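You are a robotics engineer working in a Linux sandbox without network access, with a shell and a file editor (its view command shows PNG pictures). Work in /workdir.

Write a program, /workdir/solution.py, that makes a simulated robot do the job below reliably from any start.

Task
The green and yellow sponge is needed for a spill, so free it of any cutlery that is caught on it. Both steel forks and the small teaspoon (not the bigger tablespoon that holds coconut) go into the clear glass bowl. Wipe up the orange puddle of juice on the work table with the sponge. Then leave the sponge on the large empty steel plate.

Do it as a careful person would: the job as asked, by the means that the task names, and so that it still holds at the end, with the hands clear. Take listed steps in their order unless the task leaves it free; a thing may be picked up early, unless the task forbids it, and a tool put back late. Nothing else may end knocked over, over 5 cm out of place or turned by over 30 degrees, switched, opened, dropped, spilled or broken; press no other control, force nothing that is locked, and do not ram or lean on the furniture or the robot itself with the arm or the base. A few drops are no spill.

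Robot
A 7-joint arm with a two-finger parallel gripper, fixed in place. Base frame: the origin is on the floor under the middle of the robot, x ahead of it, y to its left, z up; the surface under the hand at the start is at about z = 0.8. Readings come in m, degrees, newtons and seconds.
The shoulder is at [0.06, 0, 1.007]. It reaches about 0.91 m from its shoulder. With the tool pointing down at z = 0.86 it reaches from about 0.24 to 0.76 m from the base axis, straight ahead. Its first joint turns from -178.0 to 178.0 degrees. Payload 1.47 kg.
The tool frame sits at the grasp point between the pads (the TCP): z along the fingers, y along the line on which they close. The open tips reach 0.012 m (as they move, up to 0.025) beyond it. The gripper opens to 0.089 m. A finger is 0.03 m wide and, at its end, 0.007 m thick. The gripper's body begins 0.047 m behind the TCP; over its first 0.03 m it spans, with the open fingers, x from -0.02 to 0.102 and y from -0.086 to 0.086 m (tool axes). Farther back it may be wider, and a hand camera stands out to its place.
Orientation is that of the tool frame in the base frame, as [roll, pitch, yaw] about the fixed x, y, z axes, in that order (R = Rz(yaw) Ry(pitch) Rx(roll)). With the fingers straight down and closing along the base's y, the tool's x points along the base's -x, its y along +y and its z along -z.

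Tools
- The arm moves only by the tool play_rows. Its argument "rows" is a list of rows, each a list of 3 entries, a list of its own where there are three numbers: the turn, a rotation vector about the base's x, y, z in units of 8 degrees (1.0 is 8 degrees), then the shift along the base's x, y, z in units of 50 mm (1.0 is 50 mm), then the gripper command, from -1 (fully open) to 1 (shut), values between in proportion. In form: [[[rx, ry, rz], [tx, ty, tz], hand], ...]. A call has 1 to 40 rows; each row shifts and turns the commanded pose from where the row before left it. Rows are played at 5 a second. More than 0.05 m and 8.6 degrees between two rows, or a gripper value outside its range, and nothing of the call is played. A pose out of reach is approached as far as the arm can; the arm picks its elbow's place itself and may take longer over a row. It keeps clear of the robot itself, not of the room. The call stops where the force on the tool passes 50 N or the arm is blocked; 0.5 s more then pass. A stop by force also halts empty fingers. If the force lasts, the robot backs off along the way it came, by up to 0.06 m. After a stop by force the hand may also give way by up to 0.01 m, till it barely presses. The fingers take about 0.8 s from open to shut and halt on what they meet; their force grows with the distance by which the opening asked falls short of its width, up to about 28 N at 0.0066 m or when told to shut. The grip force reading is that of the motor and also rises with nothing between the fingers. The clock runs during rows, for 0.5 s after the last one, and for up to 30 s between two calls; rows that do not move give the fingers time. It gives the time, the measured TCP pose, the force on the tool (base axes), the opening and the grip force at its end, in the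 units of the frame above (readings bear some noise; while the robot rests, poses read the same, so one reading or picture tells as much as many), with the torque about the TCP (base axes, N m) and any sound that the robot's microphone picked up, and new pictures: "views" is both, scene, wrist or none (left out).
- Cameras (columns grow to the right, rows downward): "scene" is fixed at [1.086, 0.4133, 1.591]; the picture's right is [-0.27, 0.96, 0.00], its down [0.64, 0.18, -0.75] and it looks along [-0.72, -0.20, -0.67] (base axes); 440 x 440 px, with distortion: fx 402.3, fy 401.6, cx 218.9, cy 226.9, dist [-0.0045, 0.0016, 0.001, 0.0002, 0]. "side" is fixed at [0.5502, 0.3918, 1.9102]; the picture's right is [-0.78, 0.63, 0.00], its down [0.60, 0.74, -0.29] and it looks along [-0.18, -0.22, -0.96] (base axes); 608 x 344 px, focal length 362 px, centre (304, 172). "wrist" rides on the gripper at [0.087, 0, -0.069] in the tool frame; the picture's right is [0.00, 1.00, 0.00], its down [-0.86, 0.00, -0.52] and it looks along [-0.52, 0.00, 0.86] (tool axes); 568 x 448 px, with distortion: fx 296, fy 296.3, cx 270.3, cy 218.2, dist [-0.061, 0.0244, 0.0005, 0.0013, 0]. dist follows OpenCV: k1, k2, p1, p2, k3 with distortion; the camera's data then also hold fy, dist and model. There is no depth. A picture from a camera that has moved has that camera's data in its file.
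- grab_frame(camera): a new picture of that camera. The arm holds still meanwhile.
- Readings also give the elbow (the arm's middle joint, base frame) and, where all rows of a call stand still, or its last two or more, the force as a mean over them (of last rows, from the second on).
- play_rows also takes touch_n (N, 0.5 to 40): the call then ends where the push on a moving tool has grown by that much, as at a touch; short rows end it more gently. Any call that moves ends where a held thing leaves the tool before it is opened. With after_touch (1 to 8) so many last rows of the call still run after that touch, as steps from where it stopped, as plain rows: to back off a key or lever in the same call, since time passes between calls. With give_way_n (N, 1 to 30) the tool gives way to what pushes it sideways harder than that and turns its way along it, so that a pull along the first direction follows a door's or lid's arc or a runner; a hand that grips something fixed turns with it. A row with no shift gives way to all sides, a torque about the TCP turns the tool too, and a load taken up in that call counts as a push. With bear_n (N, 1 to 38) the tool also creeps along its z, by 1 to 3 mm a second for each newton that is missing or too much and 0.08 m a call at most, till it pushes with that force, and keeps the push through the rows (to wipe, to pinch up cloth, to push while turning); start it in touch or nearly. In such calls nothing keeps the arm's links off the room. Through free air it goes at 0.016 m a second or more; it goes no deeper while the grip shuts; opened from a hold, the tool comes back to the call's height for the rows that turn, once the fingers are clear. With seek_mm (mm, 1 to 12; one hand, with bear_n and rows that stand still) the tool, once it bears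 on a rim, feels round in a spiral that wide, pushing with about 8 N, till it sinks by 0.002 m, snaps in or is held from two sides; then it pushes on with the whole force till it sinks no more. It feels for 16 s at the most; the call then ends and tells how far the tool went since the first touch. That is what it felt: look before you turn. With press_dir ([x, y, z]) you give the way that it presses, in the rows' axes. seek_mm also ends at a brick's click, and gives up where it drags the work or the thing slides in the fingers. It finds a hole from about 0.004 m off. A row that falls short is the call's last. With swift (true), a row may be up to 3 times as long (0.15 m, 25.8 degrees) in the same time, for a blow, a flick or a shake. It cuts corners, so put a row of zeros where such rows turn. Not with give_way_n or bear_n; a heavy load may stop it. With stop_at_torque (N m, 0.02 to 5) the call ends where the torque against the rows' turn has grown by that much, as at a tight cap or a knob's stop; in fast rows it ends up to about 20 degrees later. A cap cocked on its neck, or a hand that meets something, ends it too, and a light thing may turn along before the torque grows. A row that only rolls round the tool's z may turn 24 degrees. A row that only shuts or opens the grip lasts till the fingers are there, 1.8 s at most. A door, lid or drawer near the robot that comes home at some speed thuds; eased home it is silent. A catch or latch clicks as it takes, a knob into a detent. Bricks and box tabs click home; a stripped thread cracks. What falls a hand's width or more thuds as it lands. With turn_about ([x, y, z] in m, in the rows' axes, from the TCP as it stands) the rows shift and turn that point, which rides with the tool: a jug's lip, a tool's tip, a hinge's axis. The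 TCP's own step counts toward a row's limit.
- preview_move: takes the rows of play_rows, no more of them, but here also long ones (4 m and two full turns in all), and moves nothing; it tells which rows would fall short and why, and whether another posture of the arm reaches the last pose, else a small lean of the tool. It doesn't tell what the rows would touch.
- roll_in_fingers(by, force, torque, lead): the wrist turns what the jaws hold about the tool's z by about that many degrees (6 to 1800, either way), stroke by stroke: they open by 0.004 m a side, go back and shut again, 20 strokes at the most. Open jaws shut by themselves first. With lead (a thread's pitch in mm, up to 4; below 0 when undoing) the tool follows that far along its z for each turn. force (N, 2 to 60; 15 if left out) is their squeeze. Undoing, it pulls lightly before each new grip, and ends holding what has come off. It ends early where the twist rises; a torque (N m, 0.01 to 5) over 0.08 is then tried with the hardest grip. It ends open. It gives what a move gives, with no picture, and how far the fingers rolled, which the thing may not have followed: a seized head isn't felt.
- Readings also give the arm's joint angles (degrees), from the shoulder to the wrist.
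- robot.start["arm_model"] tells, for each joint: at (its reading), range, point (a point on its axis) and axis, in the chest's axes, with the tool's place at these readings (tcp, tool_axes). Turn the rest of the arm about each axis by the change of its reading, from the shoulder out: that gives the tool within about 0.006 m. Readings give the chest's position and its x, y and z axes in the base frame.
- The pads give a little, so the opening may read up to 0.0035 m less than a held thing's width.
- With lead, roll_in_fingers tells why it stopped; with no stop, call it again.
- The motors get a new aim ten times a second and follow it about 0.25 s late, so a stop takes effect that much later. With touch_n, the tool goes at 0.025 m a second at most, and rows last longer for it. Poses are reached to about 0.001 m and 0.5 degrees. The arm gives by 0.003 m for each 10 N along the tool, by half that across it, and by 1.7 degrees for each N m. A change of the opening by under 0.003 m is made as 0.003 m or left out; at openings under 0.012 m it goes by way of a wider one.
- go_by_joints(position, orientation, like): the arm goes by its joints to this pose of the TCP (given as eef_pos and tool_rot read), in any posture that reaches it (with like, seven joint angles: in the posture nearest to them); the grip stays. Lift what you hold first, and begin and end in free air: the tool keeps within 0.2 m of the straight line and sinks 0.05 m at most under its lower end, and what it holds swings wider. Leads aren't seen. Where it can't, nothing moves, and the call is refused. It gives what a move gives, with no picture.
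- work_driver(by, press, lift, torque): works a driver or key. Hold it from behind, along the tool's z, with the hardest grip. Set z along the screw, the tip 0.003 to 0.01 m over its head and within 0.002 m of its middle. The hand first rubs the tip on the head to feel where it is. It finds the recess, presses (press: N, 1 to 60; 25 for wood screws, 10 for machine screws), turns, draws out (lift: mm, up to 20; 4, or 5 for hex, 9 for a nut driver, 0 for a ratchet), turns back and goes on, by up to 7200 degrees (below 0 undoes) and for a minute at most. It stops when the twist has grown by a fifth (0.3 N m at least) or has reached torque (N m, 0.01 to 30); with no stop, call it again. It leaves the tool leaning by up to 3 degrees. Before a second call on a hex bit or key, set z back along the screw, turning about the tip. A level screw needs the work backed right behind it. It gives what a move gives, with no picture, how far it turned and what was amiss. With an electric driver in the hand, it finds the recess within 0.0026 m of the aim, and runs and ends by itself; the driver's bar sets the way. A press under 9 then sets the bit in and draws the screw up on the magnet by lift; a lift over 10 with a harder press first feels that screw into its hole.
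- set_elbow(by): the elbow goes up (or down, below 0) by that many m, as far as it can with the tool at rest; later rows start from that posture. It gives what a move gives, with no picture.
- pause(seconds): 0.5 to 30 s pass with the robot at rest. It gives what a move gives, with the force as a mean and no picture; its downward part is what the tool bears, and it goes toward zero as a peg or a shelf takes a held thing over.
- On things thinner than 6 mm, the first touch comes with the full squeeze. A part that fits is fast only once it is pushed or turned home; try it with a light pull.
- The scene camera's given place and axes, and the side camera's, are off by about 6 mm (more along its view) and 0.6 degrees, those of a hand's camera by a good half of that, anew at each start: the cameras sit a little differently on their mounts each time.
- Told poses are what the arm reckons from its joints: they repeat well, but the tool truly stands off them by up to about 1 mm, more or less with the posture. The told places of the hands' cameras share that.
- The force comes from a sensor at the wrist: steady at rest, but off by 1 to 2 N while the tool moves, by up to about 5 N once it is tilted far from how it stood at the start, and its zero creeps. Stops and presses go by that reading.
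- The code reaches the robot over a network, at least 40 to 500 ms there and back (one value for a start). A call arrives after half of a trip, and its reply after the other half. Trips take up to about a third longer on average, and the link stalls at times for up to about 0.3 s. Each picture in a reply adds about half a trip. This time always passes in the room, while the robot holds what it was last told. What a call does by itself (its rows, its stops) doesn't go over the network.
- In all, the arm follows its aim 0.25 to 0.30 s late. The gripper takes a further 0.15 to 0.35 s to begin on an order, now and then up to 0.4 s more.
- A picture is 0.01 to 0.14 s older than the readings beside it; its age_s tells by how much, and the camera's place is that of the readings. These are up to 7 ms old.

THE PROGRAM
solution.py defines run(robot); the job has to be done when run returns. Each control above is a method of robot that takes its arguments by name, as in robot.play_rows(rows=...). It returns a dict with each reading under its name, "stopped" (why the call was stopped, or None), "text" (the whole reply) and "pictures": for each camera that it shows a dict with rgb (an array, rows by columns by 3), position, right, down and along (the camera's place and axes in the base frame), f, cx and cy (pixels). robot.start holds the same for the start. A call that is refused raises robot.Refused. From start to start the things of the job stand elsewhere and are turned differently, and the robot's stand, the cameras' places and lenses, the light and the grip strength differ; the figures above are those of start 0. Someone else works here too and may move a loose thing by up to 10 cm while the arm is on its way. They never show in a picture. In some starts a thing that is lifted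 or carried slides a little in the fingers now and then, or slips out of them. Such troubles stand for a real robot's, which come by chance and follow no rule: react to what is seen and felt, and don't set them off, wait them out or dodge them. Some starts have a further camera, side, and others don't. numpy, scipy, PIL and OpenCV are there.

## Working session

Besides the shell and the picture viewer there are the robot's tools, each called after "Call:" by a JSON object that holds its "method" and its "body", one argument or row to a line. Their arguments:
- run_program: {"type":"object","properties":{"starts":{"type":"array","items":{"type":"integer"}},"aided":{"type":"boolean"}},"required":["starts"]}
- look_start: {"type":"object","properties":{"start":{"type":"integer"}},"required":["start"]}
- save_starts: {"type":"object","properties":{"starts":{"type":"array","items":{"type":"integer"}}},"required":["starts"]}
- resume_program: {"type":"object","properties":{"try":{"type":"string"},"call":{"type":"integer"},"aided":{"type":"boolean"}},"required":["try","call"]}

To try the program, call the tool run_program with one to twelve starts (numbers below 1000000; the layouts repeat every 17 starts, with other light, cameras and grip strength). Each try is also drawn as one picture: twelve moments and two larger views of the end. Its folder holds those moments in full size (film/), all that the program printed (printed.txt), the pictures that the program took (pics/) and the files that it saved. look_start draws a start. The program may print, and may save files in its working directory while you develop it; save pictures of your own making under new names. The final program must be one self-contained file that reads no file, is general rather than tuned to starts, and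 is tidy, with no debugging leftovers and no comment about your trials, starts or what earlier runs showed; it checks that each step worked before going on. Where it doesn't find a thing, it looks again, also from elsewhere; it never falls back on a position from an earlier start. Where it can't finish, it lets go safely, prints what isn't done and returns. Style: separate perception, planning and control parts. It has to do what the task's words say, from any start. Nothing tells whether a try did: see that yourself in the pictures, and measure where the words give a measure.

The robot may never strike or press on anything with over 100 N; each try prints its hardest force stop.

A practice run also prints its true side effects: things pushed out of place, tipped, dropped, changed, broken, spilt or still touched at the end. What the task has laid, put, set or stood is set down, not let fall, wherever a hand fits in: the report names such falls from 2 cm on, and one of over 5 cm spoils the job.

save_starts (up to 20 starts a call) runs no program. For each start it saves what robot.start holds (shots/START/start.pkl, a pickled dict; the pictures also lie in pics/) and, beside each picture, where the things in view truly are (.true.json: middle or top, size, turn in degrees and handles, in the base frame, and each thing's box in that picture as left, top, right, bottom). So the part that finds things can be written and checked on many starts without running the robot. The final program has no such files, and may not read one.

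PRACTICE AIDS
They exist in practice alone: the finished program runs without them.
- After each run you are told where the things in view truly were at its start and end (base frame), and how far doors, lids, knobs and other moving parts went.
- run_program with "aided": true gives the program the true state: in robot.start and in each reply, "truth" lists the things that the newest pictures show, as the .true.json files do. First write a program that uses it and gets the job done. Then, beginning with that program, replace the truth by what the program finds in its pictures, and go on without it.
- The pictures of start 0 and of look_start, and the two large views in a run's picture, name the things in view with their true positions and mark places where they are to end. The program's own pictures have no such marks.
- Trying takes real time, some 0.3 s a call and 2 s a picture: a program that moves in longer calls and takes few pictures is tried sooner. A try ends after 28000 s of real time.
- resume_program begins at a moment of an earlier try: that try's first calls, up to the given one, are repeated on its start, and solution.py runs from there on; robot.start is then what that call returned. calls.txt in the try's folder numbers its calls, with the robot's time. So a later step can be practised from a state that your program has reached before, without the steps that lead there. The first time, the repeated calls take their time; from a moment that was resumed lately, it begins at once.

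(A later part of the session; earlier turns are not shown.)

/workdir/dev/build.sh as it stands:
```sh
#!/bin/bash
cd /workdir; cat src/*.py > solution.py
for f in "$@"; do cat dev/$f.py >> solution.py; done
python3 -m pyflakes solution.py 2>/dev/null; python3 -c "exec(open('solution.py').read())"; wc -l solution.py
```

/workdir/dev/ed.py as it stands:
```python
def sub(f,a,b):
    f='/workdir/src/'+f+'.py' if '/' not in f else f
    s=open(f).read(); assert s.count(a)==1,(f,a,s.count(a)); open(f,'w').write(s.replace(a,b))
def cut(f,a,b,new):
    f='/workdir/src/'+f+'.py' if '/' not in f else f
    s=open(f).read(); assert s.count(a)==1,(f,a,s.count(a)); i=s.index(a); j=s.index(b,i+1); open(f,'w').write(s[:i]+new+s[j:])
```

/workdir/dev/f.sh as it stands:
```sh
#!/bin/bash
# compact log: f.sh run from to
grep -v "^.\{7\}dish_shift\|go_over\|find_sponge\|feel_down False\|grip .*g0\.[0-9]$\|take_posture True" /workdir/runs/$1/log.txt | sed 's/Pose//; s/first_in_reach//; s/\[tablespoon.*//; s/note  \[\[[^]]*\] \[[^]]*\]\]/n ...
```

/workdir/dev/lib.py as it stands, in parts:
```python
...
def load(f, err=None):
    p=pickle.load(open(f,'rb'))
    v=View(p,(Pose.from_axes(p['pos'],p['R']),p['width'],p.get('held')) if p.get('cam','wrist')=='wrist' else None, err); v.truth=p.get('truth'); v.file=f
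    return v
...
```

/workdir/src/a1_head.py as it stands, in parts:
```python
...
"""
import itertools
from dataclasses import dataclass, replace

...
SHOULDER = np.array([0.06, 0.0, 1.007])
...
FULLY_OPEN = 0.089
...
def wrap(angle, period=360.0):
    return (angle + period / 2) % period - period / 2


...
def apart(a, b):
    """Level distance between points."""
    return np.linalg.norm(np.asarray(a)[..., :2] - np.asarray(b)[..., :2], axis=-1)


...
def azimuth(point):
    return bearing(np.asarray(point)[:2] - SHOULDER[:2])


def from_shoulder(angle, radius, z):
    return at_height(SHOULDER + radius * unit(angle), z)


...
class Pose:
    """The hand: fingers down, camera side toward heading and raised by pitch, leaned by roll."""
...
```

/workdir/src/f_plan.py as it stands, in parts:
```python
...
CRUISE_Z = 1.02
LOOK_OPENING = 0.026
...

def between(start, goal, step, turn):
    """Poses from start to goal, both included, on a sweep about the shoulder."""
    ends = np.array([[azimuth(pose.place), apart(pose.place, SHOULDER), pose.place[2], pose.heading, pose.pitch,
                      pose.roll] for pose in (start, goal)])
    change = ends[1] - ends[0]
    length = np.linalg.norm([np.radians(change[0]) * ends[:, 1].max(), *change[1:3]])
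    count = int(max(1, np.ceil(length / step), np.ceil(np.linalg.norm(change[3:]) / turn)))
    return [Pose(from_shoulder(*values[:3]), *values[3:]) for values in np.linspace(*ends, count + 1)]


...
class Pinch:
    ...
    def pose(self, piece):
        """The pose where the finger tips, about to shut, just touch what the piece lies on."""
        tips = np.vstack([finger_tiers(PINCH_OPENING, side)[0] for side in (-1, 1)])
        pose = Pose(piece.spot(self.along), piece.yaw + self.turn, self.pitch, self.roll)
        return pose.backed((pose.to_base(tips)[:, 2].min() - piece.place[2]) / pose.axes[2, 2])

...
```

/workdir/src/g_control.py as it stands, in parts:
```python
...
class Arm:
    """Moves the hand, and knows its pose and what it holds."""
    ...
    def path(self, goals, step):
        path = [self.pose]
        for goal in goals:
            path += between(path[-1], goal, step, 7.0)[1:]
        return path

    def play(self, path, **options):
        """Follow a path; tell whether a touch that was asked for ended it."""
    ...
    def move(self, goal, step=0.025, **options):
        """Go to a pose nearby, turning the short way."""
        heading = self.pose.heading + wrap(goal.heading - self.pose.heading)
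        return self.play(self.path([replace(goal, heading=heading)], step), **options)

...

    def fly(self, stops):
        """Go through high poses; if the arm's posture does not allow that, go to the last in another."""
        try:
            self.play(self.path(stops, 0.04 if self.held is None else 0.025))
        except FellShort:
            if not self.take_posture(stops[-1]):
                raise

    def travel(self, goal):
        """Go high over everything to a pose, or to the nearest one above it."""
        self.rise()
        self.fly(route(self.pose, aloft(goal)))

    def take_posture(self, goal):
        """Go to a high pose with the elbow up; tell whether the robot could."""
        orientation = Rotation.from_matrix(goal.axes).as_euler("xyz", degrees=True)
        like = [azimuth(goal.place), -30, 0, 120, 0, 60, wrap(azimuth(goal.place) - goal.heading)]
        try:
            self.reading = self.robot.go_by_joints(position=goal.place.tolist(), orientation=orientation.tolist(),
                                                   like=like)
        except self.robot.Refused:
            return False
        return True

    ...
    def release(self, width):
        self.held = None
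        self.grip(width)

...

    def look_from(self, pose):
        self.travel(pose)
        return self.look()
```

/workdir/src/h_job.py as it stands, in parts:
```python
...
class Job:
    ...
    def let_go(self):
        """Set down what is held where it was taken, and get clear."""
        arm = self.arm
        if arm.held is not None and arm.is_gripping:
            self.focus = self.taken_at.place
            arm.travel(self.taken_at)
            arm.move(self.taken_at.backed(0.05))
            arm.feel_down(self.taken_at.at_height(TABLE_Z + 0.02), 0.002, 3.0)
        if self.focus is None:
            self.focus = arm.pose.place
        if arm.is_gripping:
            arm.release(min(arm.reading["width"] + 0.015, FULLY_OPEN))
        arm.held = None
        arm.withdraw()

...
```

```bash
cd /workdir && dev/f.sh 012_start13 | head -120; for r in runs/01[012]_*; do echo $r $(tail -1 $r/log.txt) $(grep -c elbow $r/log.txt); done; python3 -c "
import pickle,glob
print(glob.glob('shots/*')[:3])
s=pickle.load(open(glob.glob('shots/*/start.pkl')[0],'rb'))
print(s.keys()); print(s['arm_model'])"
```

```text
  19.5 find_puddle arr(1042) 
  19.5 note [fork(.69 [.329,.296,.828] -44 o0) fork(.59 [.395,.413,.8] -48 o0) teaspoon(.70 [.305,.269,.828] -44 o0)] 
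  54.0    pic 9 pickup fork[.329,.297,.838] teas[.305,.268,.838] spon[.311,.283,.816]
  54.0  Pinch(along=-.003,turn=180,pitch=0,roll=0) 
  59.3    pic 10 follow fork[.329,.297,.838] teas[.305,.268,.838] spon[.311,.283,.816]
  59.3 follow fork(.74 [.328,.297,.828] -44 o0) 
  64.5    pic 11 follow fork[.329,.297,.838] teas[.305,.268,.838] spon[.311,.283,.816]
  64.5 follow fork(.53 [.327,.298,.828] -44 o0) 
  7.4 feel_down True ([.326,.301,.857] h136 p0 r0) F[.1,-.3,.8] w.0164 g.0 goal z .820
  72.6 grip  ([.325,.301,.858] h136 p0 r0) F[.1,-.2,.2] w.0084 g27.6
  75.6  ([.477,.06,.872] h27 p33 r0) 
  8.5    pic 12 dishshift fork[.483,.064,1.0]
  88.2 feel_down True ([.48,.062,.88] h27 p33 r-0) F[1.3,.2,.5] w.0084 g27.8 goal z .857
  88.2    pic 13 dishshift fork[.486,.066,.859]
  94.8    pic 14 checkbowl 
  94.8 find_in_bowl fork(.37 [.485,.066,.852] -150 o-1) 
 107.4    pic 15 pickup teas[.304,.268,.838] spon[.311,.283,.816]
 107.4  Pinch(along=-.003,turn=180,pitch=0,roll=0) 
 112.2    pic 16 follow teas[.304,.268,.838] spon[.311,.283,.816]
 112.2 follow teaspoon(.87 [.306,.267,.828] -43 o0) 
 117.4    pic 17 follow teas[.304,.268,.838] spon[.311,.283,.816]
 117.4 follow teaspoon(.66 [.308,.264,.828] -44 o0) 
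 123.3 feel_down True ([.306,.267,.856] h136 p-0 r-0) F[-.1,-.4,1.3] w.0172 g.1 goal z .820
 125.7 grip  ([.306,.267,.858] h136 p-0 r0) F[.2,-.2,.0] w.0068 g27.1
 128.8  ([.426,.046,.875] h-113 p25 r0) 
 137.4    pic 18 dishshift fork[.486,.067,.858] teas[.423,.038,1.003]
 147.1 feel_down True ([.422,.045,.863] h-113 p25 r0) F[1.1,1.8,.0] w.0068 g26.7 goal z .860
 147.1    pic 19 dishshift fork[.486,.067,.858] teas[.418,.035,.845]
 158.0    pic 20 checkbowl teas[.425,.035,.839]
 158.0 find_in_bowl teaspoon(.85 [.426,.035,.826] 68 o-1) 
 167.6    pic 21 pickup fork[.393,.413,.811] spon[.311,.283,.816]
 167.6  Pinch(along=-.003,turn=180,pitch=0,roll=0) 
 173.8    elbow [.2021,.0343,1.2671] [173.7,-24.4,-109.5,94.1,-23.4,78.2,-64.3] ([.392,.417,1.02] h132 p0 r-0)
 175.2    elbow [.2311,.0268,1.2491] [172.2,-31.1,-109.3,104.2,-31.7,67.8,-58.7] ([.392,.416,.935] h132 p0 r-0)
 175.2    pic 22 follow fork[.393,.413,.811]
 175.2 follow fork(.84 [.393,.414,.8] -48 o0) 
 176.4    elbow [.2358,.0298,1.2449] [173.6,-32.1,-11.4,104.2,-32.9,67.7,-58.4] ([.391,.417,.926] h132 p-0 r0)
 18.4    elbow [.2761,.026,1.2101] [174.0,-42.3,-112.5,109.5,-45.4,6.6,-5.7] ([.392,.415,.844] h132 p0 r-0)
 18.4    pic 23 follow fork[.393,.413,.811]
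 18.4 follow fork(.78 [.393,.414,.8] -48 o0) 
 181.6    elbow [.277,.0269,1.209] [174.4,-42.6,-112.8,109.5,-45.8,6.3,-5.8] ([.391,.416,.84] h132 p0 r-0)
 187.1    elbow [.282,.03,1.2031] [175.3,-44.0,-114.3,109.8,-47.5,59.0,-49.9] ([.392,.416,.825] h132 p0 r-0)
 187.1 feel_down True ([.392,.416,.825] h132 p0 r-0) F[.2,-.2,.3] w.0168 g.0 goal z .820
 187.9    elbow [.282,.03,1.2031] [175.2,-43.9,-114.3,109.8,-47.3,59.1,-49.5] ([.391,.416,.826] h132 p0 r-0)
 189.3 grip  ([.391,.416,.826] h132 p0 r-0) F[.1,.0,-.3] w.0080 g28.2
 19.7    elbow [.2711,.022,1.216] [172.6,-41.2,-109.7,108.3,-43.8,63.3,-51.4] ([.392,.416,.866] h132 p0 r-0)
 192.9    elbow [.233,.0202,1.2481] [169.1,-33.0,-98.5,93.6,-32.9,82.2,-57.9] ([.39,.416,1.021] h132 p0 r-0)
 192.9  ([.443,.016,.882] h-53 p25 r0) 
 20.8    pic 24 dishshift fork[.486,.066,.858] teas[.425,.035,.839] fork[.445,.013,1.005]
 208.7 feel_down True ([.446,.018,.887] h-53 p25 r-0) F[.2,-.2,-.4] w.0080 g28.0 goal z .867
 208.7    pic 25 dishshift fork[.486,.066,.858] teas[.425,.035,.839] fork[.448,.016,.872]
 217.8    pic 26 checkbowl teas[.432,.032,.836] fork[.452,.013,.867]
 217.8 find_in_bowl fork(.58 [.451,.016,.852] 126 o-1) 
 226.9    pic 27 takesponge spon[.311,.283,.816]
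 226.9  [0 .000] 
 233.2    pic 28 takesponge spon[.311,.283,.816]
 236.7    pic 29 takesponge spon[.311,.283,.816]
 238.9 grip  ([.311,.284,.836] h134 p-0 r-0) F[.3,-.3,4.1] w.0476 g7.5
 244.2    pic 30 wipejuice spon[.21,.355,.996]
 244.2 find_puddle arr(4408) 
 244.2 plan_wipe [([.238,.377,.838] h148 p0 r0) Pose([.141,.438,.838] h148 p0 r0) Pose([.13,.42,.838] h148 p0 r0) Pose([.227,.36,.838] h148 p0 r0) Pose([.216,.342,.838] h
 245.6    elbow [.242,-.0481,1.2381] [15.6,-42.5,-65.2,117.7,-37.7,84.7,-51.3] ([.238,.378,1.021] h148 p0 r0)
 247.4    elbow [.2608,-.0321,1.2241] [156.0,-43.2,-83.9,132.7,-49.3,63.9,-46.4] ([.238,.377,.872] h148 p-0 r0)
 252.0    elbow [.2662,-.021,1.2211] [159.6,-43.1,-9.4,134.2,-52.9,59.1,-45.4] ([.238,.378,.839] h148 p-0 r-0)
 252.0 feel_down True ([.238,.378,.839] h148 p-0 r-0) F[.3,-.2,1.9] w.0472 g6.6 goal z .826
 255.0 SETBACK the arm fell short of a pose ([.17,.424,.836] h148 p-0 r-0) F[2.5,-1.7,3.5] w.0472 g7.1
 255.0    elbow [.2592,.038,1.2248] [176.0,-41.1,-95.4,13.3,-51.1,57.8,-36.0] ([.17,.424,.836] h148 p-0 r-0)
 257.2    elbow [.2351,.002,1.2481] [164.4,-38.4,-69.6,114.8,-36.2,82.3,-43.0] ([.168,.424,1.018] h148 p-0 r-0)
 267.9 feel_down True ([.311,.286,.839] h134 p-0 r0) F[.3,.1,1.7] w.0472 g6.4 goal z .820
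 269.3 grip  ([.311,.284,.838] h134 p0 r0) F[.2,.0,.1] w.0624 g1.0
 277.9    pic 31 lookaround spon[.224,.301,1.015]
 282.6    pic 32 lookaround spon[.339,.2,1.017]
 282.6 note [] 
 286.4    pic 33 takesponge spon[.252,.222,1.016]
 286.4 SETBACK the sponge has been moved ([.258,.213,1.036] h124 p31 r-0) F[.1,.2,.1] w.0624 g.5
 291.8    pic 34 lookaround spon[.114,.289,1.017]
 297.0    pic 35 lookaround spon[.253,.222,1.016]
 297.0 note [] 
 30.4    pic 36 takesponge spon[.186,.257,1.017]
 30.4 SETBACK the sponge has been moved ([.195,.25,1.036] h139 p31 r0) F[.3,.0,.0] w.0624 g1.1
 302.3 SETBACK the arm was stopped: stopped in row 1: the arm was blocked (forearm on something outside); the commanded pose is now the measured one ([.195,.25,1.037] h14
 302.3    elbow [.3229,-.1229,.944] [147.9,-109.9,-42.7,138.9,-48.5,106.8,-22.1] ([.195,.25,1.037] h140 p32 r0)
 307.1 SETBACK the arm fell short of a pose ([.02,.328,1.037] h19 p31 r0) F[-.1,.0,.2] w.0624 g.8
 307.1    elbow [.2009,-.013,1.2689] [162.7,-36.4,-33.6,134.2,-46.0,93.9,121.5] ([.02,.328,1.037] h19 p31 r0)
 307.1 take_posture False [162.7,-36.4,-33.6,134.2,-46.0,93.9,121.5]
 308.0 SETBACK the arm fell short of a pose ([.02,.329,1.037] h19 p31 r-0) F[-.1,.3,.2] w.0624 g.7
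 308.0    elbow [.2009,-.013,1.2689] [162.8,-36.3,-33.7,134.1,-46.0,93.9,121.4] ([.02,.329,1.037] h19 p31 r-0)
 308.0 take_posture False [162.8,-36.3,-33.7,134.1,-46.0,93.9,121.4]
 308.9 SETBACK the arm fell short of a pose ([.02,.328,1.037] h19 p31 r-0) F[.1,.1,.3] w.0624 g1.2
 308.9    elbow [.2009,-.013,1.2689] [162.8,-36.3,-33.7,134.1,-46.0,93.9,121.4] ([.02,.328,1.037] h19 p31 r-0)
 308.9 take_posture False [162.8,-36.3,-33.7,134.1,-46.0,93.9,121.4]
 309.8 SETBACK the arm fell short of a pose ([.02,.328,1.037] h19 p31 r-0) F[-.1,.1,.1] w.0624 g.8
 309.8    elbow [.2009,-.013,1.2689] [162.8,-36.3,-33.7,134.1,-46.0,93.9,121.4] ([.02,.328,1.037] h19 p31 r-0)
 309.8 take_posture False [162.8,-36.3,-33.7,134.1,-46.0,93.9,121.4]
 31.6 SETBACK the arm fell short of a pose ([.02,.328,1.037] h19 p31 r-0) F[-.1,.1,.1] w.0624 g1.1
 31.6    elbow [.2009,-.013,1.2689] [162.8,-36.3,-33.7,134.1,-46.0,93.9,121.4] ([.02,.328,1.037] h19 p31 r-0)
 31.6 take_posture False [162.8,-36.3,-33.7,134.1,-46.0,93.9,121.4]
 311.5 SETBACK the arm fell short of a pose ([.02,.328,1.037] h19 p31 r-0) F[.1,.6,-.2] w.0624 g.6
 311.5    elbow [.2009,-.013,1.2689] [162.8,-36.3,-33.7,134.1,-46.0,93.9,121.4] ([.02,.328,1.037] h19 p31 r-0)
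 311.5 take_posture False [162.8,-36.3,-33.7,134.1,-46.0,93.9,121.4]
 312.4 SETBACK the arm fell short of a pose ([.02,.328,1.037] h19 p31 r-0) F[.2,.4,.2] w.0624 g.5
 312.4    elbow [.2009,-.013,1.2689] [162.8,-36.3,-33.7,134.1,-46.0,93.9,121.4] ([.02,.328,1.037] h19 p31 r-0)
 312.4 take_posture False [162.8,-36.3,-33.7,134.1,-46.0,93.9,121.4]
 313.2 SETBACK the arm fell short of a pose ([.02,.328,1.037] h19 p31 r-0) F[.0,.1,.2] w.0624 g1.2
 313.2    elbow [.2009,-.013,1.2689] [162.8,-36.3,-33.7,134.1,-46.0,93.9,121.4] ([.02,.328,1.037] h19 p31 r-0)
 313.2 take_posture False [162.8,-36.3,-33.7,134.1,-46.0,93.9,121.4]
 314.1 SETBACK the arm fell short of a pose ([.02,.328,1.037] h19 p31 r-0) F[.0,.4,.2] w.0624 g1.0
 314.1    elbow [.2009,-.013,1.2689] [162.8,-36.3,-33.7,134.1,-46.0,93.9,121.4] ([.02,.328,1.037] h19 p31 r-0)
 314.1 take_posture False [162.8,-36.3,-33.7,134.1,-46.0,93.9,121.4]
 315.0 SETBACK the arm fell short of a pose ([.02,.328,1.037] h19 p31 r-0) F[.2,.3,.3] w.0624 g1.2
 315.0    elbow [.2009,-.013,1.2689] [162.8,-36.3,-33.7,134.1,-46.0,93.9,121.4] ([.02,.328,1.037] h19 p31 r-0)
 315.0 take_posture False [162.8,-36.3,-33.7,134.1,-46.0,93.9,121.4]
 32.1    elbow [.297,-.18,1.0009] [135.2,-98.1,-48.1,141.1,-41.7,95.3,-31.2] ([.194,.25,1.037] h139 p31 r-0)
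 32.1    pic 37 takesponge spon[.186,.257,1.018]
 32.1 SETBACK the sponge has been moved ([.194,.25,1.037] h139 p31 r-0) F[.1,.3,.1] w.0624 g1.1
 326.0 SETBACK the arm fell short of a pose ([.021,.319,1.035] h19 p31 r0) F[.0,.0,.3] w.0624 g1.2
 326.0    elbow [.2302,.0062,1.2509] [171.2,-42.4,-37.6,135.4,-49.4,99.3,126.1] ([.021,.319,1.035] h19 p31 r0)
 326.0 take_posture False [171.2,-42.4,-37.6,135.4,-49.4,99.3,126.1]
 326.9 SETBACK the arm fell short of a pose ([.021,.319,1.035] h19 p31 r0) F[.3,.1,.2] w.0624 g1.0
 326.9    elbow [.23,.0059,1.2521] [171.2,-42.4,-37.7,135.3,-49.4,99.3,126.0] ([.021,.319,1.035] h19 p31 r0)
runs/010_start6 394.5 END cpu 102.763487619 lowest elbow [1.1669, 315.2] 1
runs/010_start9 308.2 END cpu 81.972876495 lowest elbow [1.174, 244.9] 1
runs/011_start10 296.3 END cpu 73.365976047 lowest elbow [1.1551, 235.3] 1
runs/011_start11 346.0 END cpu 70.036047265 lowest elbow [1.168, 135.5] 1
runs/011_start12 320.4 END cpu 75.250155141 lowest elbow [1.1479, 312.8] 1
runs/011_start23 354.6 END cpu 74.258568735 lowest elbow [1.1859, 227.3] 1
runs/011_start7 299.2 END cpu 67.909383589 lowest elbow [1.134, 117.5] 1
runs/012_start13 336.6 END cpu 78.490817275 lowest elbow [0.944, 302.3] 40
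runs/012_start14 390.4 END cpu 84.730679413 lowest elbow [1.1479, 304.9] 1
runs/012_start15 337.0 END cpu 72.138946099 lowest elbow [1.179, 128.7] 1
runs/012_start16 313.2 END cpu 75.699901233 lowest elbow [1.132, 306.3] 1
runs/012_start17 315.2 END cpu 74.741202221 lowest elbow [1.188, 308.5] 1
runs/012_start20 325.8 END cpu 70.265994744 lowest elbow [1.1319, 318.6] 1
runs/012_start21 319.9 END cpu 71.774362526 lowest elbow [1.1729, 55.8] 1
['shots/3', 'shots/8', 'shots/5']
dict_keys(['stopped', 'text', 't', 'eef_pos', 'tool_rot', 'wrist_force', 'wrist_torque', 'width', 'grip_force', 'joint angles', 'elbow', 'chest position', 'chest axes', 'pictures', 'arm_model'])
{'at': [91.09, -8.43, 0.42, 85.71, 0.32, 102.79, -88.32], 'range': [[-175.0, 175.0], [-116.0, 118.0], [-175.0, 175.0], [-3.0, 181.0], [-175.0, 175.0], [-95.0, 178.0], [-175.0, 175.0]], 'point': [[0.06, 0.0, 0.0], [0.06, 0.0, 0.0], [0.0608, -0.043, 0.2898], [0.0594, 0.009, 0.2975], [0.0509, 0.3259, 0.4486], [0.0509, 0.3259, 0.4486], [0.0484, 0.4017, 0.3515]], 'axis': [[0.0, 0.0, 1.0], [-0.9998, -0.0191, 0.0], [0.0028, -0.1466, 0.9892], [-0.9997, -0.0264, -0.0011], [-0.0259, 0.9751, 0.2202], [-0.9996, -0.0276, 0.0044], [-0.0044, -0.0013, -1.0]], 'slides': [False, False, False, False, False, False, False], 'tcp': [0.0477, 0.4015, 0.2017], 'tool_axes': [[-1.0, 0.0017, 0.0044], [0.0017, 1.0, -0.0013], [-0.0044, -0.0013, -1.0]]}
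```

```bash
cd /workdir && head -c 1500 runs/012_start13/calls.txt; cat > dev/exp5.py <<'EOF'

def run(robot):
    arm = Arm(robot)
    def say(tag):
        r = arm.reading; p = arm.pose
        print('%-14s t%.1f' % (tag, r['t']), np.round(r['joint angles']).astype(int).tolist(), 'el', np.round(r['elbow'], 2).tolist(), 'az %.0f r %.2f z %.2f h %.0f' % (azimuth(p.place), apart(p.place, SHOULDER), p.place[2], p.heading))
    def attempt(tag, f):
        try: f()
        except Exception as e: print('  !', str(e)[:100])
        say(tag)
    say('start')
    P = lambda x, y, z, h, p=0: Pose(np.array([x, y, z]), h, p)
    attempt('posture', lambda: arm.take_posture(P(.238, .378, 1.15, 148)))
    attempt('down', lambda: arm.move(P(.238, .378, 0.99, 148)))
    for k in range(2):
        attempt('stroke', lambda: arm.move(P(.141, .438, 0.99, 148), 0.008))
        attempt('stroke back', lambda: arm.move(P(.238, .378, 0.99, 148), 0.008))
    def still(): arm.reading = robot.play_rows(rows=[[[0,0,0],[0,0,0],-1]]*20)
    attempt('still', still)
    attempt('turn 0', lambda: arm.move(P(.238, .378, 1.02, 65)))
    attempt('turn -60', lambda: arm.move(P(.238, .378, 1.02, 5)))
    attempt('turn 0', lambda: arm.move(P(.238, .378, 1.02, 65)))
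    attempt('turn +83', lambda: arm.move(P(.238, .378, 1.02, 148)))
    attempt('swing', lambda: arm.travel(P(.45, .04, 1.02, 27, 33)))
    attempt('swing back', lambda: arm.travel(P(.392, .417, 1.02, 132)))
    attempt('swing', lambda: arm.travel(P(.45, .04, 1.02, -113, 25)))
    attempt('swing back', lambda: arm.travel(P(.392, .417, 1.02, 132)))
    def elb(): arm.reading = robot.set_elbow(by=0.3); print(arm.reading['text'][:200])
    attempt('set_elbow', elb)
    attempt('posture', lambda: arm.take_posture(arm.pose))
    attempt('near look', lambda: arm.travel(P(.195, .25, 1.037, 139, 31)))
    attempt('set_elbow', elb)
    attempt('posture', lambda: arm.take_posture(arm.pose))
    attempt('near look', lambda: arm.travel(P(.25, .3, 1.037, 0, 31)))
    attempt('posture', lambda: arm.take_posture(arm.pose))
EOF
dev/build.sh exp5
```

```text
1 2.4 s play_rows
2 4.9 s go_by_joints
3 4.9 s grab_frame
4 6.9 s play_rows
5 7.0 s grab_frame
6 9.0 s play_rows
7 9.0 s grab_frame
8 11.1 s play_rows
9 11.1 s grab_frame
10 13.2 s play_rows
11 13.3 s grab_frame
12 15.3 s play_rows
13 15.4 s grab_frame
14 17.4 s play_rows
15 17.5 s grab_frame
16 19.5 s play_rows
17 19.6 s grab_frame
18 54.0 s play_rows
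19 54.1 s grab_frame
20 54.9 s preview_move
21 56.3 s play_rows
22 58.1 s play_rows
23 59.3 s play_rows
24 59.4 s grab_frame
25 60.5 s play_rows
26 64.5 s play_rows
27 64.6 s grab_frame
28 65.7 s play_rows
29 67.1 s play_rows
30 70.4 s play_rows
31 71.2 s play_rows
32 72.6 s play_rows
33 74.0 s play_rows
34 75.6 s play_rows
35 76.1 s preview_move
36 80.5 s play_rows
37 80.6 s grab_frame
38 82.0 s play_rows
39 85.8 s play_rows
40 88.2 s play_rows
41 88.3 s grab_frame
42 89.9 s play_rows
43 91.3 s play_rows
44 92.9 s play_rows
45 94.8 s play_rows
46 94.9 s grab_frame
47 107.4 s play_rows
48 107.5 s grab_frame
49 108.2 s preview_move
50 109.2 s play_rows
51 111.0 s play_rows
52 112.2 s play_rows
53 112.3 s grab_frame
54 113.3 s play_rows
55 117.4 s play_rows
56 117.4 s grab_frame
57 118.4 s play_rows
58 119.8 s play_rows
59 123.3 s play_rows
60 124.2 s play_rows
61 125.7 s play_rows
62 127.2 s play_rows
63 128.8 s play_rows
64 129.2 s preview_move
65 137.4 s play_rows
66 137.5 s grab_frame
67 139.0 s play_rows
68 142.8 s play_rows
69 147.1 s play_rows
70 147.2 s grab_frame
71 148.8 s play_rows
72 150.2 s play_rows
73 151.8 s play_1598 solution.py
```

Call:
{"method": "run_program", "body": {
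  "starts": [13],
  "aided": true
}}

```text
start 13: the program ran to its end; ended at 77 s after 24 calls; force stops 0; side effects: sponge was laid on the spill, not wiped over it; picture: runs/013_start13/film.png
truly, at the start (base frame, m): fork middle [0.329, 0.297, 0.838], turned -45.0 degrees; glass mixing bowl middle [0.452, 0.049, 0.844], turned 65.0 degrees; teaspoon middle [0.305, 0.268, 0.838], turned -45.0 degrees; fork middle [0.393, 0.413, 0.811], turned -48.0 degrees; sponge middle [0.311, 0.283, 0.816]; draining plate middle [0.25, 0.668, 0.809], turned 128.0 degrees; kitchen scale tare button middle [0.079, 0.723, 0.819], slid to -0.0 (shut 0.0, open 0.002)
truly, at the end (base frame, m): fork middle [0.329, 0.297, 0.838], turned -45.0 degrees; glass mixing bowl middle [0.452, 0.049, 0.844], turned 65.0 degrees; teaspoon middle [0.305, 0.268, 0.838], turned -45.0 degrees; fork middle [0.393, 0.413, 0.811], turned -48.0 degrees; sponge middle [0.311, 0.283, 0.816]; draining plate middle [0.25, 0.668, 0.809], turned 128.0 degrees; lid latch middle [0.578, 0.416, 0.904], slid to 0.0 (shut 0.0, open 0.009); grinder jar middle [0.63, 0.364, 0.856], turned -45.0 degrees; jar spindle middle [0.646, 0.347, 0.831], turned to -0.0 degrees (shut 0.0, open 360.0)
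truly, parts that move: kitchen scale tare button slides from 0 (shut) to 2 (open) mm: -0 at the start, -0 to -0 on the way, -0 at the end; lid latch slides from 0 (shut) to 9 (open) mm: 0 at the start, 0 to 0 on the way, 0 at the end; pulse button slides from 0 (shut) to 4 (open) mm: -0 at the start, -0 to -0 on the way, -0 at the end; speed dial turns from 0 (shut) to 135 (open) degrees: 0 at the start, 0 to 0 on the way, 0 at the end; jar spindle turns from 0 (shut) to 360 (open) degrees: -0 at the start, -0 to -0 on the way, -0 at the end; drive coupler turns from 0 (shut) to 360 (open) degrees: -0 at the start, -0 to -0 on the way, -0 at the end
r 0.42 z 1.15 h 148
down           t4.9 [63, -11, 1, 125, 0, 66, -84] el [0.06, -0.0, 1.3] az 65 r 0.42 z 0.99 h 148
stroke         t8.5 [69, -6, 10, 119, 1, 66, -69] el [0.06, 0.02, 1.3] az 80 r 0.45 z 0.99 h 148
stroke back    t12.1 [62, -10, 3, 124, 1, 66, -84] el [0.06, -0.0, 1.3] az 65 r 0.42 z 0.99 h 148
stroke         t15.7 [67, -6, 12, 119, 1, 66, -70] el [0.06, 0.02, 1.3] az 80 r 0.45 z 0.99 h 148
stroke back    t19.4 [60, -11, 4, 125, 1, 66, -84] el [0.06, -0.0, 1.3] az 65 r 0.42 z 0.99 h 148
still          t24.0 [60, -11, 4, 125, 1, 66, -84] el [0.06, -0.0, 1.3] az 65 r 0.42 z 0.99 h 148
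turn 0         t27.0 [56, -12, 8, 120, 2, 71, -2] el [0.05, -0.0, 1.3] az 65 r 0.42 z 1.02 h 65
turn -60       t29.4 [50, -12, 14, 120, 3, 71, 57] el [0.04, 0.0, 1.3] az 65 r 0.42 z 1.02 h 5
turn 0         t31.8 [54, -12, 10, 120, 2, 71, -2] el [0.05, -0.0, 1.3] az 65 r 0.42 z 1.02 h 65
turn +83       t34.8 [64, -12, 1, 120, 0, 71, -83] el [0.06, -0.01, 1.3] az 65 r 0.42 z 1.02 h 148
swing          t39.4 [17, -40, -16, 154, 6, 34, -28] el [-0.08, -0.06, 1.26] az 6 r 0.39 z 1.02 h 27
swing back     t44.4 [54, 11, -3, 95, 0, 75, -81] el [0.12, 0.09, 1.28] az 52 r 0.53 z 1.02 h 132
swing          t53.8 [-1, -5, 17, 113, -18, 88, 132] el [0.09, 0.01, 1.3] az 6 r 0.39 z 1.02 h -113
swing back     t63.4 [54, 11, -3, 95, 1, 74, -81] el [0.12, 0.08, 1.29] az 51 r 0.53 z 1.02 h 132
t: 64.3
eef_pos: [0.3924, 0.417, 1.0203]
tool_rot: [179.7, -0.2, 131.7]
wrist_force: [0.1, -0.1, 0.0]
wrist_torque: [0.02, 0.0, 0.01]
width: 0.0888
grip_force: 0.1
joint angles: [54.5, 10.6, -3.4, 95.
set_elbow      t64.3 [54, 11, -3, 95, 1, 74, -81] el [0.12, 0.08, 1.29] az 51 r 0.53 z 1.02 h 132
posture        t65.3 [54, 11, -3, 95, 1, 74, -81] el [0.12, 0.08, 1.29] az 51 r 0.53 z 1.02 h 132
near look      t68.3 [52, -40, -12, 144, 24, 80, -101] el [-0.02, -0.12, 1.26] az 62 r 0.28 z 1.04 h 139
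t: 69.2
eef_pos: [0.1951, 0.2502, 1.0371]
tool_rot: [-180.0, -31.0, 139.1]
wrist_force: [0.2, 0.1, 0.0]
wrist_torque: [0.0, 0.03, 0.02]
width: 0.0888
grip_force: 0.1
joint angles: [52.5, -39.6, -11.7,
set_elbow      t69.2 [52, -40, -12, 143, 24, 80, -101] el [-0.02, -0.12, 1.26] az 62 r 0.28 z 1.04 h 139
posture        t70.2 [62, -41, -18, 144, 19, 78, -96] el [0.0, -0.14, 1.26] az 62 r 0.28 z 1.04 h 139
near look      t75.8 [19, -50, 43, 144, 8, 58, 53] el [-0.14, -0.03, 1.23] az 58 r 0.36 z 1.04 h 0
posture        t77.1 [49, -36, 21, 143, -18, 60, 75] el [-0.04, -0.09, 1.27] az 58 r 0.36 z 1.04 h 0
```

```bash
cd /workdir && cat > dev/t19.py <<'EOF'
import pickle, numpy as np
from scipy.spatial.transform import Rotation as R
m=pickle.load(open('shots/3/start.pkl','rb'))['arm_model']
def fk(q):
    p=np.array(m['tcp']); A=np.array(m['tool_axes']).T
    for k in reversed(range(7)):
        r=R.from_rotvec(np.radians(q[k]-m['at'][k])*np.array(m['axis'][k])); c=np.array(m['point'][k])
        p=c+r.apply(p-c); A=r.as_matrix()@A
    return p+(0,0,1.007),A
for a,b in [([173.7,-24.4,-109.5,94.1,-23.4,78.2,-64.3],[54,11,-3,95,0,75,-81]),([19,-50,43,144,8,58,53],[49,-36,21,143,-18,60,75]),([150.6,-42.5,-65.2,117.7,-37.7,84.7,-51.3],[64,-12,1,120,0,71,-83])]:
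    a,b=np.array(a),np.array(b); p0,A0=fk(a)
    print([ (np.round((fk(a+(b-a)*t)[0]-p0)*1000).astype(int).tolist(), round(np.degrees(R.from_matrix(fk(a+(b-a)*t)[1]@A0.T).magnitude()))) for t in (0.25,.5,.75,1)])
EOF
python3 dev/t19.py
```

```text
[([1, -21, 103], 11), ([-14, -21, 131], 14), ([-14, -7, 82], 10), ([0, -4, -3], 1)]
[([-5, 0, 5], 1), ([-6, 0, 7], 1), ([-6, 2, 4], 1), ([-4, 6, -2], 1)]
[([4, -18, 59], 6), ([-3, -21, 77], 9), ([-7, -10, 55], 7), ([0, 3, 6], 1)]
```

```bash
cd /workdir && cat > /tmp/e.py <<'EOF'
exec(open('/workdir/dev/ed.py').read())
cut('g_control','    def fly(self, stops):','    def travel(self, goal):','''    def fly(self, stops):
        """Go through high poses, or by the joints to the last of them; end with the elbow up."""
        try:
            self.play(self.path(stops, 0.04 if self.held is None else 0.025))
        except FellShort:
            self.take_posture(at_ease(self.pose))
            if not self.take_posture(stops[-1]):
                raise
        if abs(self.reading["joint angles"][2]) > 30:
            self.take_posture(self.pose)

''')
sub('g_control','wrap(azimuth(goal.place) - goal.heading)]','azimuth(goal.place) - goal.heading]')
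sub('g_control','''    def look_from(self, pose):
        self.travel(pose)
''','''    def look_from(self, pose):
        """Look from this pose, or from as near to it as the arm gets."""
        with contextlib.suppress(FellShort):
            self.travel(pose)
''')
sub('a1_head','import itertools\n','import contextlib\nimport itertools\n')
sub('f_plan','def between(start, goal, step, turn):','''def at_ease(pose):
    """A high pose in the middle of the arm's range, on the same side."""
    return Pose(from_shoulder(azimuth(pose.place), 0.45, CRUISE_Z + 0.1), azimuth(pose.place))


def between(start, goal, step, turn):''')
sub('h_job','arm.release(min(arm.reading["width"] + 0.015, FULLY_OPEN))','arm.release(FULLY_OPEN if arm.reading["width"] > LOOK_OPENING else LOOK_OPENING)')
EOF
python3 /tmp/e.py && dev/build.sh hooks
```

```text
1637 solution.py
```

Call:
{"method": "run_program", "body": {
  "starts": [13,18,19,22,25],
  "aided": true
}}

```text
start 13: the program ran to its end; ended at 354 s after 166 calls; force stops 0; side effects: none; picture: runs/014_start13/film.png
truly, at the start (base frame, m): fork middle [0.329, 0.297, 0.838], turned -45.0 degrees; glass mixing bowl middle [0.452, 0.049, 0.844], turned 65.0 degrees; teaspoon middle [0.305, 0.268, 0.838], turned -45.0 degrees; fork middle [0.393, 0.413, 0.811], turned -48.0 degrees; sponge middle [0.311, 0.283, 0.816]; draining plate middle [0.25, 0.668, 0.809], turned 128.0 degrees; kitchen scale tare button middle [0.079, 0.723, 0.819], slid to -0.0 (shut 0.0, open 0.002)
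truly, at the end (base frame, m): fork middle [0.484, 0.028, 0.858], turned 147.0 degrees; glass mixing bowl middle [0.452, 0.049, 0.844], turned 65.0 degrees; teaspoon middle [0.423, 0.058, 0.838], turned -63.0 degrees; fork middle [0.418, 0.045, 0.864], turned 27.0 degrees; sponge middle [0.248, 0.66, 0.82]; draining plate middle [0.25, 0.668, 0.809], turned 128.0 degrees; pulse button middle [0.395, 0.722, 0.874], slid to -0.0 (shut 0.0, open 0.004); speed dial middle [0.354, 0.757, 0.868], turned to 0.0 degrees (shut 0.0, open 135.0); kitchen scale tare button middle [0.079, 0.723, 0.819], slid to -0.0 (shut 0.0, open 0.002); drive coupler middle [0.438, 0.82, 0.954], turned to -0.0 degrees (shut 0.0, open 360.0); grinder jar lid middle [0.495, 0.636, 0.823], turned -45.0 degrees; kitchen scale middle [0.095, 0.824, 0.809], turned -42.0 degrees; mixer grinder middle [0.437, 0.819, 0.876], turned -45.0 degrees; lid latch middle [0.578, 0.416, 0.904], slid to 0.0 (shut 0.0, open 0.009)
truly, parts that move: kitchen scale tare button slides from 0 (shut) to 2 (open) mm: -0 at the start, -0 to -0 on the way, -0 at the end; pulse button slides from 0 (shut) to 4 (open) mm: -0 at the start, -0 to -0 on the way, -0 at the end; speed dial turns from 0 (shut) to 135 (open) degrees: 0 at the start, 0 to 0 on the way, 0 at the end; drive coupler turns from 0 (shut) to 360 (open) degrees: -0 at the start, -0 to -0 on the way, -0 at the end; lid latch slides from 0 (shut) to 9 (open) mm: 0 at the start, 0 to 0 on the way, 0 at the end; jar spindle turns from 0 (shut) to 360 (open) degrees: -0 at the start, -0 to -0 on the way, -0 at the end
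setback t=183 pic23: the fork has been moved

start 18: the program ran to its end; ended at 326 s after 147 calls; force stops 0; side effects: none; picture: runs/014_start18/film.png
truly, at the start (base frame, m): fork middle [0.364, 0.333, 0.838], turned -45.0 degrees; glass mixing bowl middle [0.663, 0.007, 0.844], turned 34.0 degrees; teaspoon middle [0.34, 0.303, 0.838], turned -45.0 degrees; fork middle [0.593, 0.535, 0.811], turned -119.0 degrees; sponge middle [0.347, 0.318, 0.816]; draining plate middle [0.338, 0.564, 0.809], turned -126.0 degrees; lid latch middle [0.614, 0.451, 0.904], slid to 0.0 (shut 0.0, open 0.009); grinder jar middle [0.665, 0.399, 0.856], turned -45.0 degrees; jar spindle middle [0.681, 0.383, 0.831], turned to -0.0 degrees (shut 0.0, open 360.0)
truly, at the end (base frame, m): fork middle [0.703, 0.007, 0.859], turned -180.0 degrees; glass mixing bowl middle [0.663, 0.007, 0.844], turned 34.0 degrees; teaspoon middle [0.634, 0.01, 0.838], turned -47.0 degrees; fork middle [0.683, -0.023, 0.861], turned 127.0 degrees; sponge middle [0.342, 0.562, 0.82]; draining plate middle [0.338, 0.564, 0.809], turned -126.0 degrees; lid latch middle [0.614, 0.451, 0.904], slid to 0.0 (shut 0.0, open 0.009); speed dial middle [0.389, 0.792, 0.868], turned to 0.0 degrees (shut 0.0, open 135.0); grinder jar lid middle [0.53, 0.672, 0.823], turned -45.0 degrees; kitchen scale tare button middle [0.114, 0.758, 0.819], slid to -0.0 (shut 0.0, open 0.002); grinder jar middle [0.665, 0.399, 0.856], turned -45.0 degrees; mixer grinder middle [0.473, 0.854, 0.876], turned -45.0 degrees; jar spindle middle [0.681, 0.383, 0.831], turned to -0.0 degrees (shut 0.0, open 360.0)
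truly, parts that move: lid latch slides from 0 (shut) to 9 (open) mm: 0 at the start, 0 to 0 on the way, 0 at the end; jar spindle turns from 0 (shut) to 360 (open) degrees: -0 at the start, -0 to -0 on the way, -0 at the end; speed dial turns from 0 (shut) to 135 (open) degrees: 0 at the start, 0 to 0 on the way, 0 at the end; pulse button slides from 0 (shut) to 4 (open) mm: -0 at the start, -0 to -0 on the way, -0 at the end; kitchen scale tare button slides from 0 (shut) to 2 (open) mm: -0 at the start, -0 to -0 on the way, -0 at the end

start 19: the program ran to its end; ended at 327 s after 154 calls; force stops 0; side effects: none; picture: runs/014_start19/film.png
truly, at the start (base frame, m): fork middle [0.329, 0.297, 0.838], turned -45.0 degrees; glass mixing bowl middle [0.565, -0.033, 0.844], turned -179.0 degrees; teaspoon middle [0.304, 0.268, 0.838], turned -45.0 degrees; fork middle [0.245, 0.345, 0.811], turned 47.0 degrees; sponge middle [0.311, 0.283, 0.816]; draining plate middle [0.288, 0.583, 0.809], turned -46.0 degrees; lid latch middle [0.578, 0.416, 0.904], slid to 0.0 (shut 0.0, open 0.009); pulse button middle [0.395, 0.722, 0.874], slid to -0.0 (shut 0.0, open 0.004); speed dial middle [0.353, 0.757, 0.868], turned to 0.0 degrees (shut 0.0, open 135.0)
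truly, at the end (base frame, m): fork middle [0.604, -0.034, 0.858], turned 178.0 degrees; glass mixing bowl middle [0.565, -0.033, 0.844], turned -179.0 degrees; teaspoon middle [0.537, -0.034, 0.838], turned -39.0 degrees; fork middle [0.545, -0.061, 0.863], turned 75.0 degrees; sponge middle [0.287, 0.577, 0.82]; draining plate middle [0.288, 0.583, 0.809], turned -46.0 degrees; speed dial middle [0.353, 0.757, 0.868], turned to 0.0 degrees (shut 0.0, open 135.0); lid latch middle [0.578, 0.416, 0.904], slid to 0.0 (shut 0.0, open 0.009); grinder jar lid middle [0.495, 0.637, 0.823], turned -45.0 degrees; kitchen scale tare button middle [0.078, 0.723, 0.819], slid to -0.0 (shut 0.0, open 0.002); drive coupler middle [0.438, 0.82, 0.954], turned to -0.0 degrees (shut 0.0, open 360.0); mixer grinder middle [0.437, 0.819, 0.876], turned -45.0 degrees; kitchen scale middle [0.095, 0.824, 0.809], turned -42.0 degrees; grinder jar middle [0.629, 0.364, 0.856], turned -45.0 degrees
truly, parts that move: lid latch slides from 0 (shut) to 9 (open) mm: 0 at the start, 0 to 0 on the way, 0 at the end; pulse button slides from 0 (shut) to 4 (open) mm: -0 at the start, -0 to -0 on the way, -0 at the end; speed dial turns from 0 (shut) to 135 (open) degrees: 0 at the start, 0 to 0 on the way, 0 at the end; kitchen scale tare button slides from 0 (shut) to 2 (open) mm: -0 at the start, -0 to -0 on the way, -0 at the end; drive coupler turns from 0 (shut) to 360 (open) degrees: -0 at the start, -0 to -0 on the way, -0 at the end; jar spindle turns from 0 (shut) to 360 (open) degrees: -0 at the start, -0 to -0 on the way, -0 at the end

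start 22: the program ran to its end; ended at 666 s after 239 calls; force stops 0; side effects: none; picture: runs/014_start22/film.png
truly, at the start (base frame, m): fork middle [0.4, 0.297, 0.838], turned -45.0 degrees; glass mixing bowl middle [0.673, 0.034, 0.844], turned -36.0 degrees; teaspoon middle [0.375, 0.268, 0.838], turned -45.0 degrees; fork middle [0.476, 0.343, 0.811], turned 158.0 degrees; sponge middle [0.382, 0.283, 0.816]; draining plate middle [0.301, 0.639, 0.809], turned -51.0 degrees; lid latch middle [0.649, 0.416, 0.904], slid to 0.0 (shut 0.0, open 0.009)
truly, at the end (base frame, m): fork middle [0.713, 0.034, 0.859], turned -177.0 degrees; glass mixing bowl middle [0.673, 0.034, 0.844], turned -36.0 degrees; teaspoon middle [0.643, 0.038, 0.838], turned -52.0 degrees; fork middle [0.654, 0.003, 0.862], turned 80.0 degrees; sponge middle [0.298, 0.638, 0.82]; draining plate middle [0.301, 0.639, 0.809], turned -51.0 degrees; kitchen scale tare button middle [0.149, 0.723, 0.819], slid to -0.0 (shut 0.0, open 0.002); pulse button middle [0.466, 0.722, 0.874], slid to -0.0 (shut 0.0, open 0.004); speed dial middle [0.424, 0.757, 0.868], turned to 0.0 degrees (shut 0.0, open 135.0); kitchen scale middle [0.166, 0.824, 0.809], turned -42.0 degrees; drive coupler middle [0.509, 0.82, 0.954], turned to -0.0 degrees (shut 0.0, open 360.0); grinder jar lid middle [0.566, 0.636, 0.823], turned -45.0 degrees; mixer grinder middle [0.508, 0.819, 0.876], turned -45.0 degrees; lid latch middle [0.649, 0.416, 0.904], slid to 0.0 (shut 0.0, open 0.009)
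truly, parts that move: lid latch slides from 0 (shut) to 9 (open) mm: 0 at the start, 0 to 0 on the way, 0 at the end; kitchen scale tare button slides from 0 (shut) to 2 (open) mm: -0 at the start, -0 to -0 on the way, -0 at the end; speed dial turns from 0 (shut) to 135 (open) degrees: 0 at the start, 0 to 0 on the way, 0 at the end; drive coupler turns from 0 (shut) to 360 (open) degrees: -0 at the start, -0 to -0 on the way, -0 at the end; pulse button slides from 0 (shut) to 4 (open) mm: -0 at the start, -0 to -0 on the way, -0 at the end; jar spindle turns from 0 (shut) to 360 (open) degrees: -0 at the start, -0 to -0 on the way, -0 at the end
setback t=268 pic29: the fork is not where it was
setback t=296 pic32: the fork is not where it was
setback t=324 pic35: the fork is not where it was
Not done: put the forks and the teaspoon into the bowl (it was not found anywhere on the table).

start 25: the program ran to its end; ended at 298 s after 149 calls; force stops 0; side effects: none; picture: runs/014_start25/film.png
truly, at the start (base frame, m): fork middle [0.393, -0.023, 0.838], turned -90.0 degrees; glass mixing bowl middle [0.322, -0.306, 0.844], turned -19.0 degrees; teaspoon middle [0.355, -0.026, 0.838], turned -90.0 degrees; fork middle [0.696, -0.027, 0.811], turned 160.0 degrees; sponge middle [0.37, -0.02, 0.816]; draining plate middle [0.543, 0.276, 0.809], turned 164.0 degrees; lid latch middle [0.653, -0.115, 0.904], slid to 0.0 (shut 0.0, open 0.009); grinder jar middle [0.652, -0.188, 0.856], turned -90.0 degrees; jar spindle middle [0.652, -0.211, 0.831], turned to -0.0 degrees (shut 0.0, open 360.0)
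truly, at the end (base frame, m): fork middle [0.356, -0.325, 0.859], turned 153.0 degrees; glass mixing bowl middle [0.322, -0.306, 0.844], turned -19.0 degrees; teaspoon middle [0.303, -0.317, 0.835], turned 57.0 degrees; fork middle [0.305, -0.336, 0.866], turned 91.0 degrees; sponge middle [0.543, 0.272, 0.82]; draining plate middle [0.543, 0.276, 0.809], turned 164.0 degrees; kitchen scale tare button middle [0.517, 0.455, 0.819], slid to -0.0 (shut 0.0, open 0.002); pulse button middle [0.74, 0.231, 0.874], slid to -0.0 (shut 0.0, open 0.004); speed dial middle [0.735, 0.285, 0.868], turned to 0.0 degrees (shut 0.0, open 135.0); grinder jar lid middle [0.75, 0.1, 0.823], turned -90.0 degrees; kitchen scale middle [0.6, 0.515, 0.809], turned -87.0 degrees; drive coupler middle [0.84, 0.27, 0.954], turned to -0.0 degrees (shut 0.0, open 360.0); mixer grinder middle [0.838, 0.27, 0.876], turned -90.0 degrees; lid latch middle [0.653, -0.115, 0.904], slid to 0.0 (shut 0.0, open 0.009)
truly, parts that move: lid latch slides from 0 (shut) to 9 (open) mm: 0 at the start, 0 to 0 on the way, 0 at the end; jar spindle turns from 0 (shut) to 360 (open) degrees: -0 at the start, -0 to -0 on the way, -0 at the end; pulse button slides from 0 (shut) to 4 (open) mm: -0 at the start, -0 to -0 on the way, -0 at the end; drive coupler turns from 0 (shut) to 360 (open) degrees: -0 at the start, -0 to -0 on the way, -0 at the end; speed dial turns from 0 (shut) to 135 (open) degrees: 0 at the start, 0 to 0 on the way, 0 at the end; kitchen scale tare button slides from 0 (shut) to 2 (open) mm: -0 at the start, -0 to -0 on the way, -0 at the end
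```

```bash
cd /workdir && dev/f.sh 014_start22 150 560 | grep -v "survey" | cut -c1-150; for r in runs/014_*; do echo $r $(tail -1 $r/log.txt) $(grep -c take_posture $r/log.txt); done
```

```text
 155.1    pic 18 dishshift fork[.712,.035,.859] teas[.648,.035,1.001]
 164.3 feel_down True ([.646,.03,.872] h123 p17 r-0) F[.5,-.8,-.3] w.0067 g26.8 goal z .857
 164.3    pic 19 dishshift fork[.712,.035,.859] teas[.643,.036,.853]
 174.6    pic 20 checkbowl teas[.644,.039,.838]
 174.6 find_in_bowl teaspoon(.60 [.639,.051,.826] -55 o-1) 
 185.1    pic 21 pickup fork[.476,.343,.811] spon[.382,.283,.816]
 185.1  Pinch(along=-.003,turn=180,pitch=0,roll=0) 
 194.7    pic 22 follow fork[.476,.343,.811] spon[.382,.283,.816]
 194.7 follow fork(.84 [.477,.343,.8] 158 o0) 
 207.3 feel_down True ([.481,.343,.825] h-22 p-0 r0) F[-.3,-.1,.3] w.0168 g.0 goal z .820
 209.7 grip  ([.481,.344,.826] h-22 p0 r0) F[.0,.1,.2] w.0079 g27.7
 213.3  ([.644,.019,.883] h-97 p25 r0) 
 218.5    pic 24 dishshift fork[.712,.035,.859] teas[.644,.039,.838] fork[.644,.016,1.005]
 226.9 feel_down True ([.648,.014,.886] h-97 p25 r-0) F[.4,-.5,-.1] w.0079 g28.0 goal z .868
 226.9    pic 25 dishshift fork[.712,.035,.859] teas[.644,.039,.838] fork[.648,.012,.87]
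 236.3    pic 26 checkbowl teas[.643,.038,.838] fork[.654,.003,.862]
 236.3 find_in_bowl None 
 248.4    pic 27 lookaround teas[.643,.038,.838] fork[.654,.003,.862]
 253.4    pic 28 lookaround teas[.643,.038,.838] fork[.654,.003,.862]
 253.4 note [fork(.37 [.649,-.059,.8] 80 o0)] 
 268.1    pic 29 pickup fork[.654,.003,.862]
 268.1 SETBACK the fork is not where it was ([.551,-.049,1.034] h-6 p31 r0) F[.1,-.2,.1] w.0216 g.1
 273.9    pic 30 lookaround fork[.713,.034,.859] teas[.643,.038,.838] fork[.654,.003,.862]
 295.8    pic 32 pickup 
 295.8 SETBACK the fork is not where it was ([.52,.069,1.036] h9 p31 r0) F[.1,-.3,.2] w.0216 g.0
 302.4    pic 33 lookaround 
 309.3    pic 34 lookaround teas[.643,.038,.838] fork[.654,.003,.862]
 309.3 note [fork(.46 [.588,-.023,.8] 111 o-97)] 
 323.9    pic 35 pickup 
 323.9 SETBACK the fork is not where it was ([.49,-.019,1.035] h-2 p31 r0) F[.2,-.2,.2] w.0216 g.1
 336.4    pic 37 lookaround 
 336.4 note [] 
 348.1    pic 38 countbowl teas[.643,.038,.838] fork[.654,.003,.862]
 348.1 find_in_bowl None 
 357.8    pic 39 countbowl teas[.643,.038,.838] fork[.654,.003,.862]
 357.8 find_in_bowl None 
 394.7 note [] 
 463.1 note [] 
 536.3 note [] 
runs/014_start13 353.7 END cpu 89.082156342 lowest elbow [1.1391, 347.3] 8
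runs/014_start18 326.3 END cpu 77.671758703 lowest elbow [1.089, 208.5] 6
runs/014_start19 327.2 END cpu 80.26606998 lowest elbow [1.193, 262.6] 8
runs/014_start22 665.0 END cpu 298.506557619 lowest elbow [1.1471, 657.7] 18
runs/014_start25 298.2 END cpu 72.669944267 lowest elbow [1.1358, 232.2] 7
```

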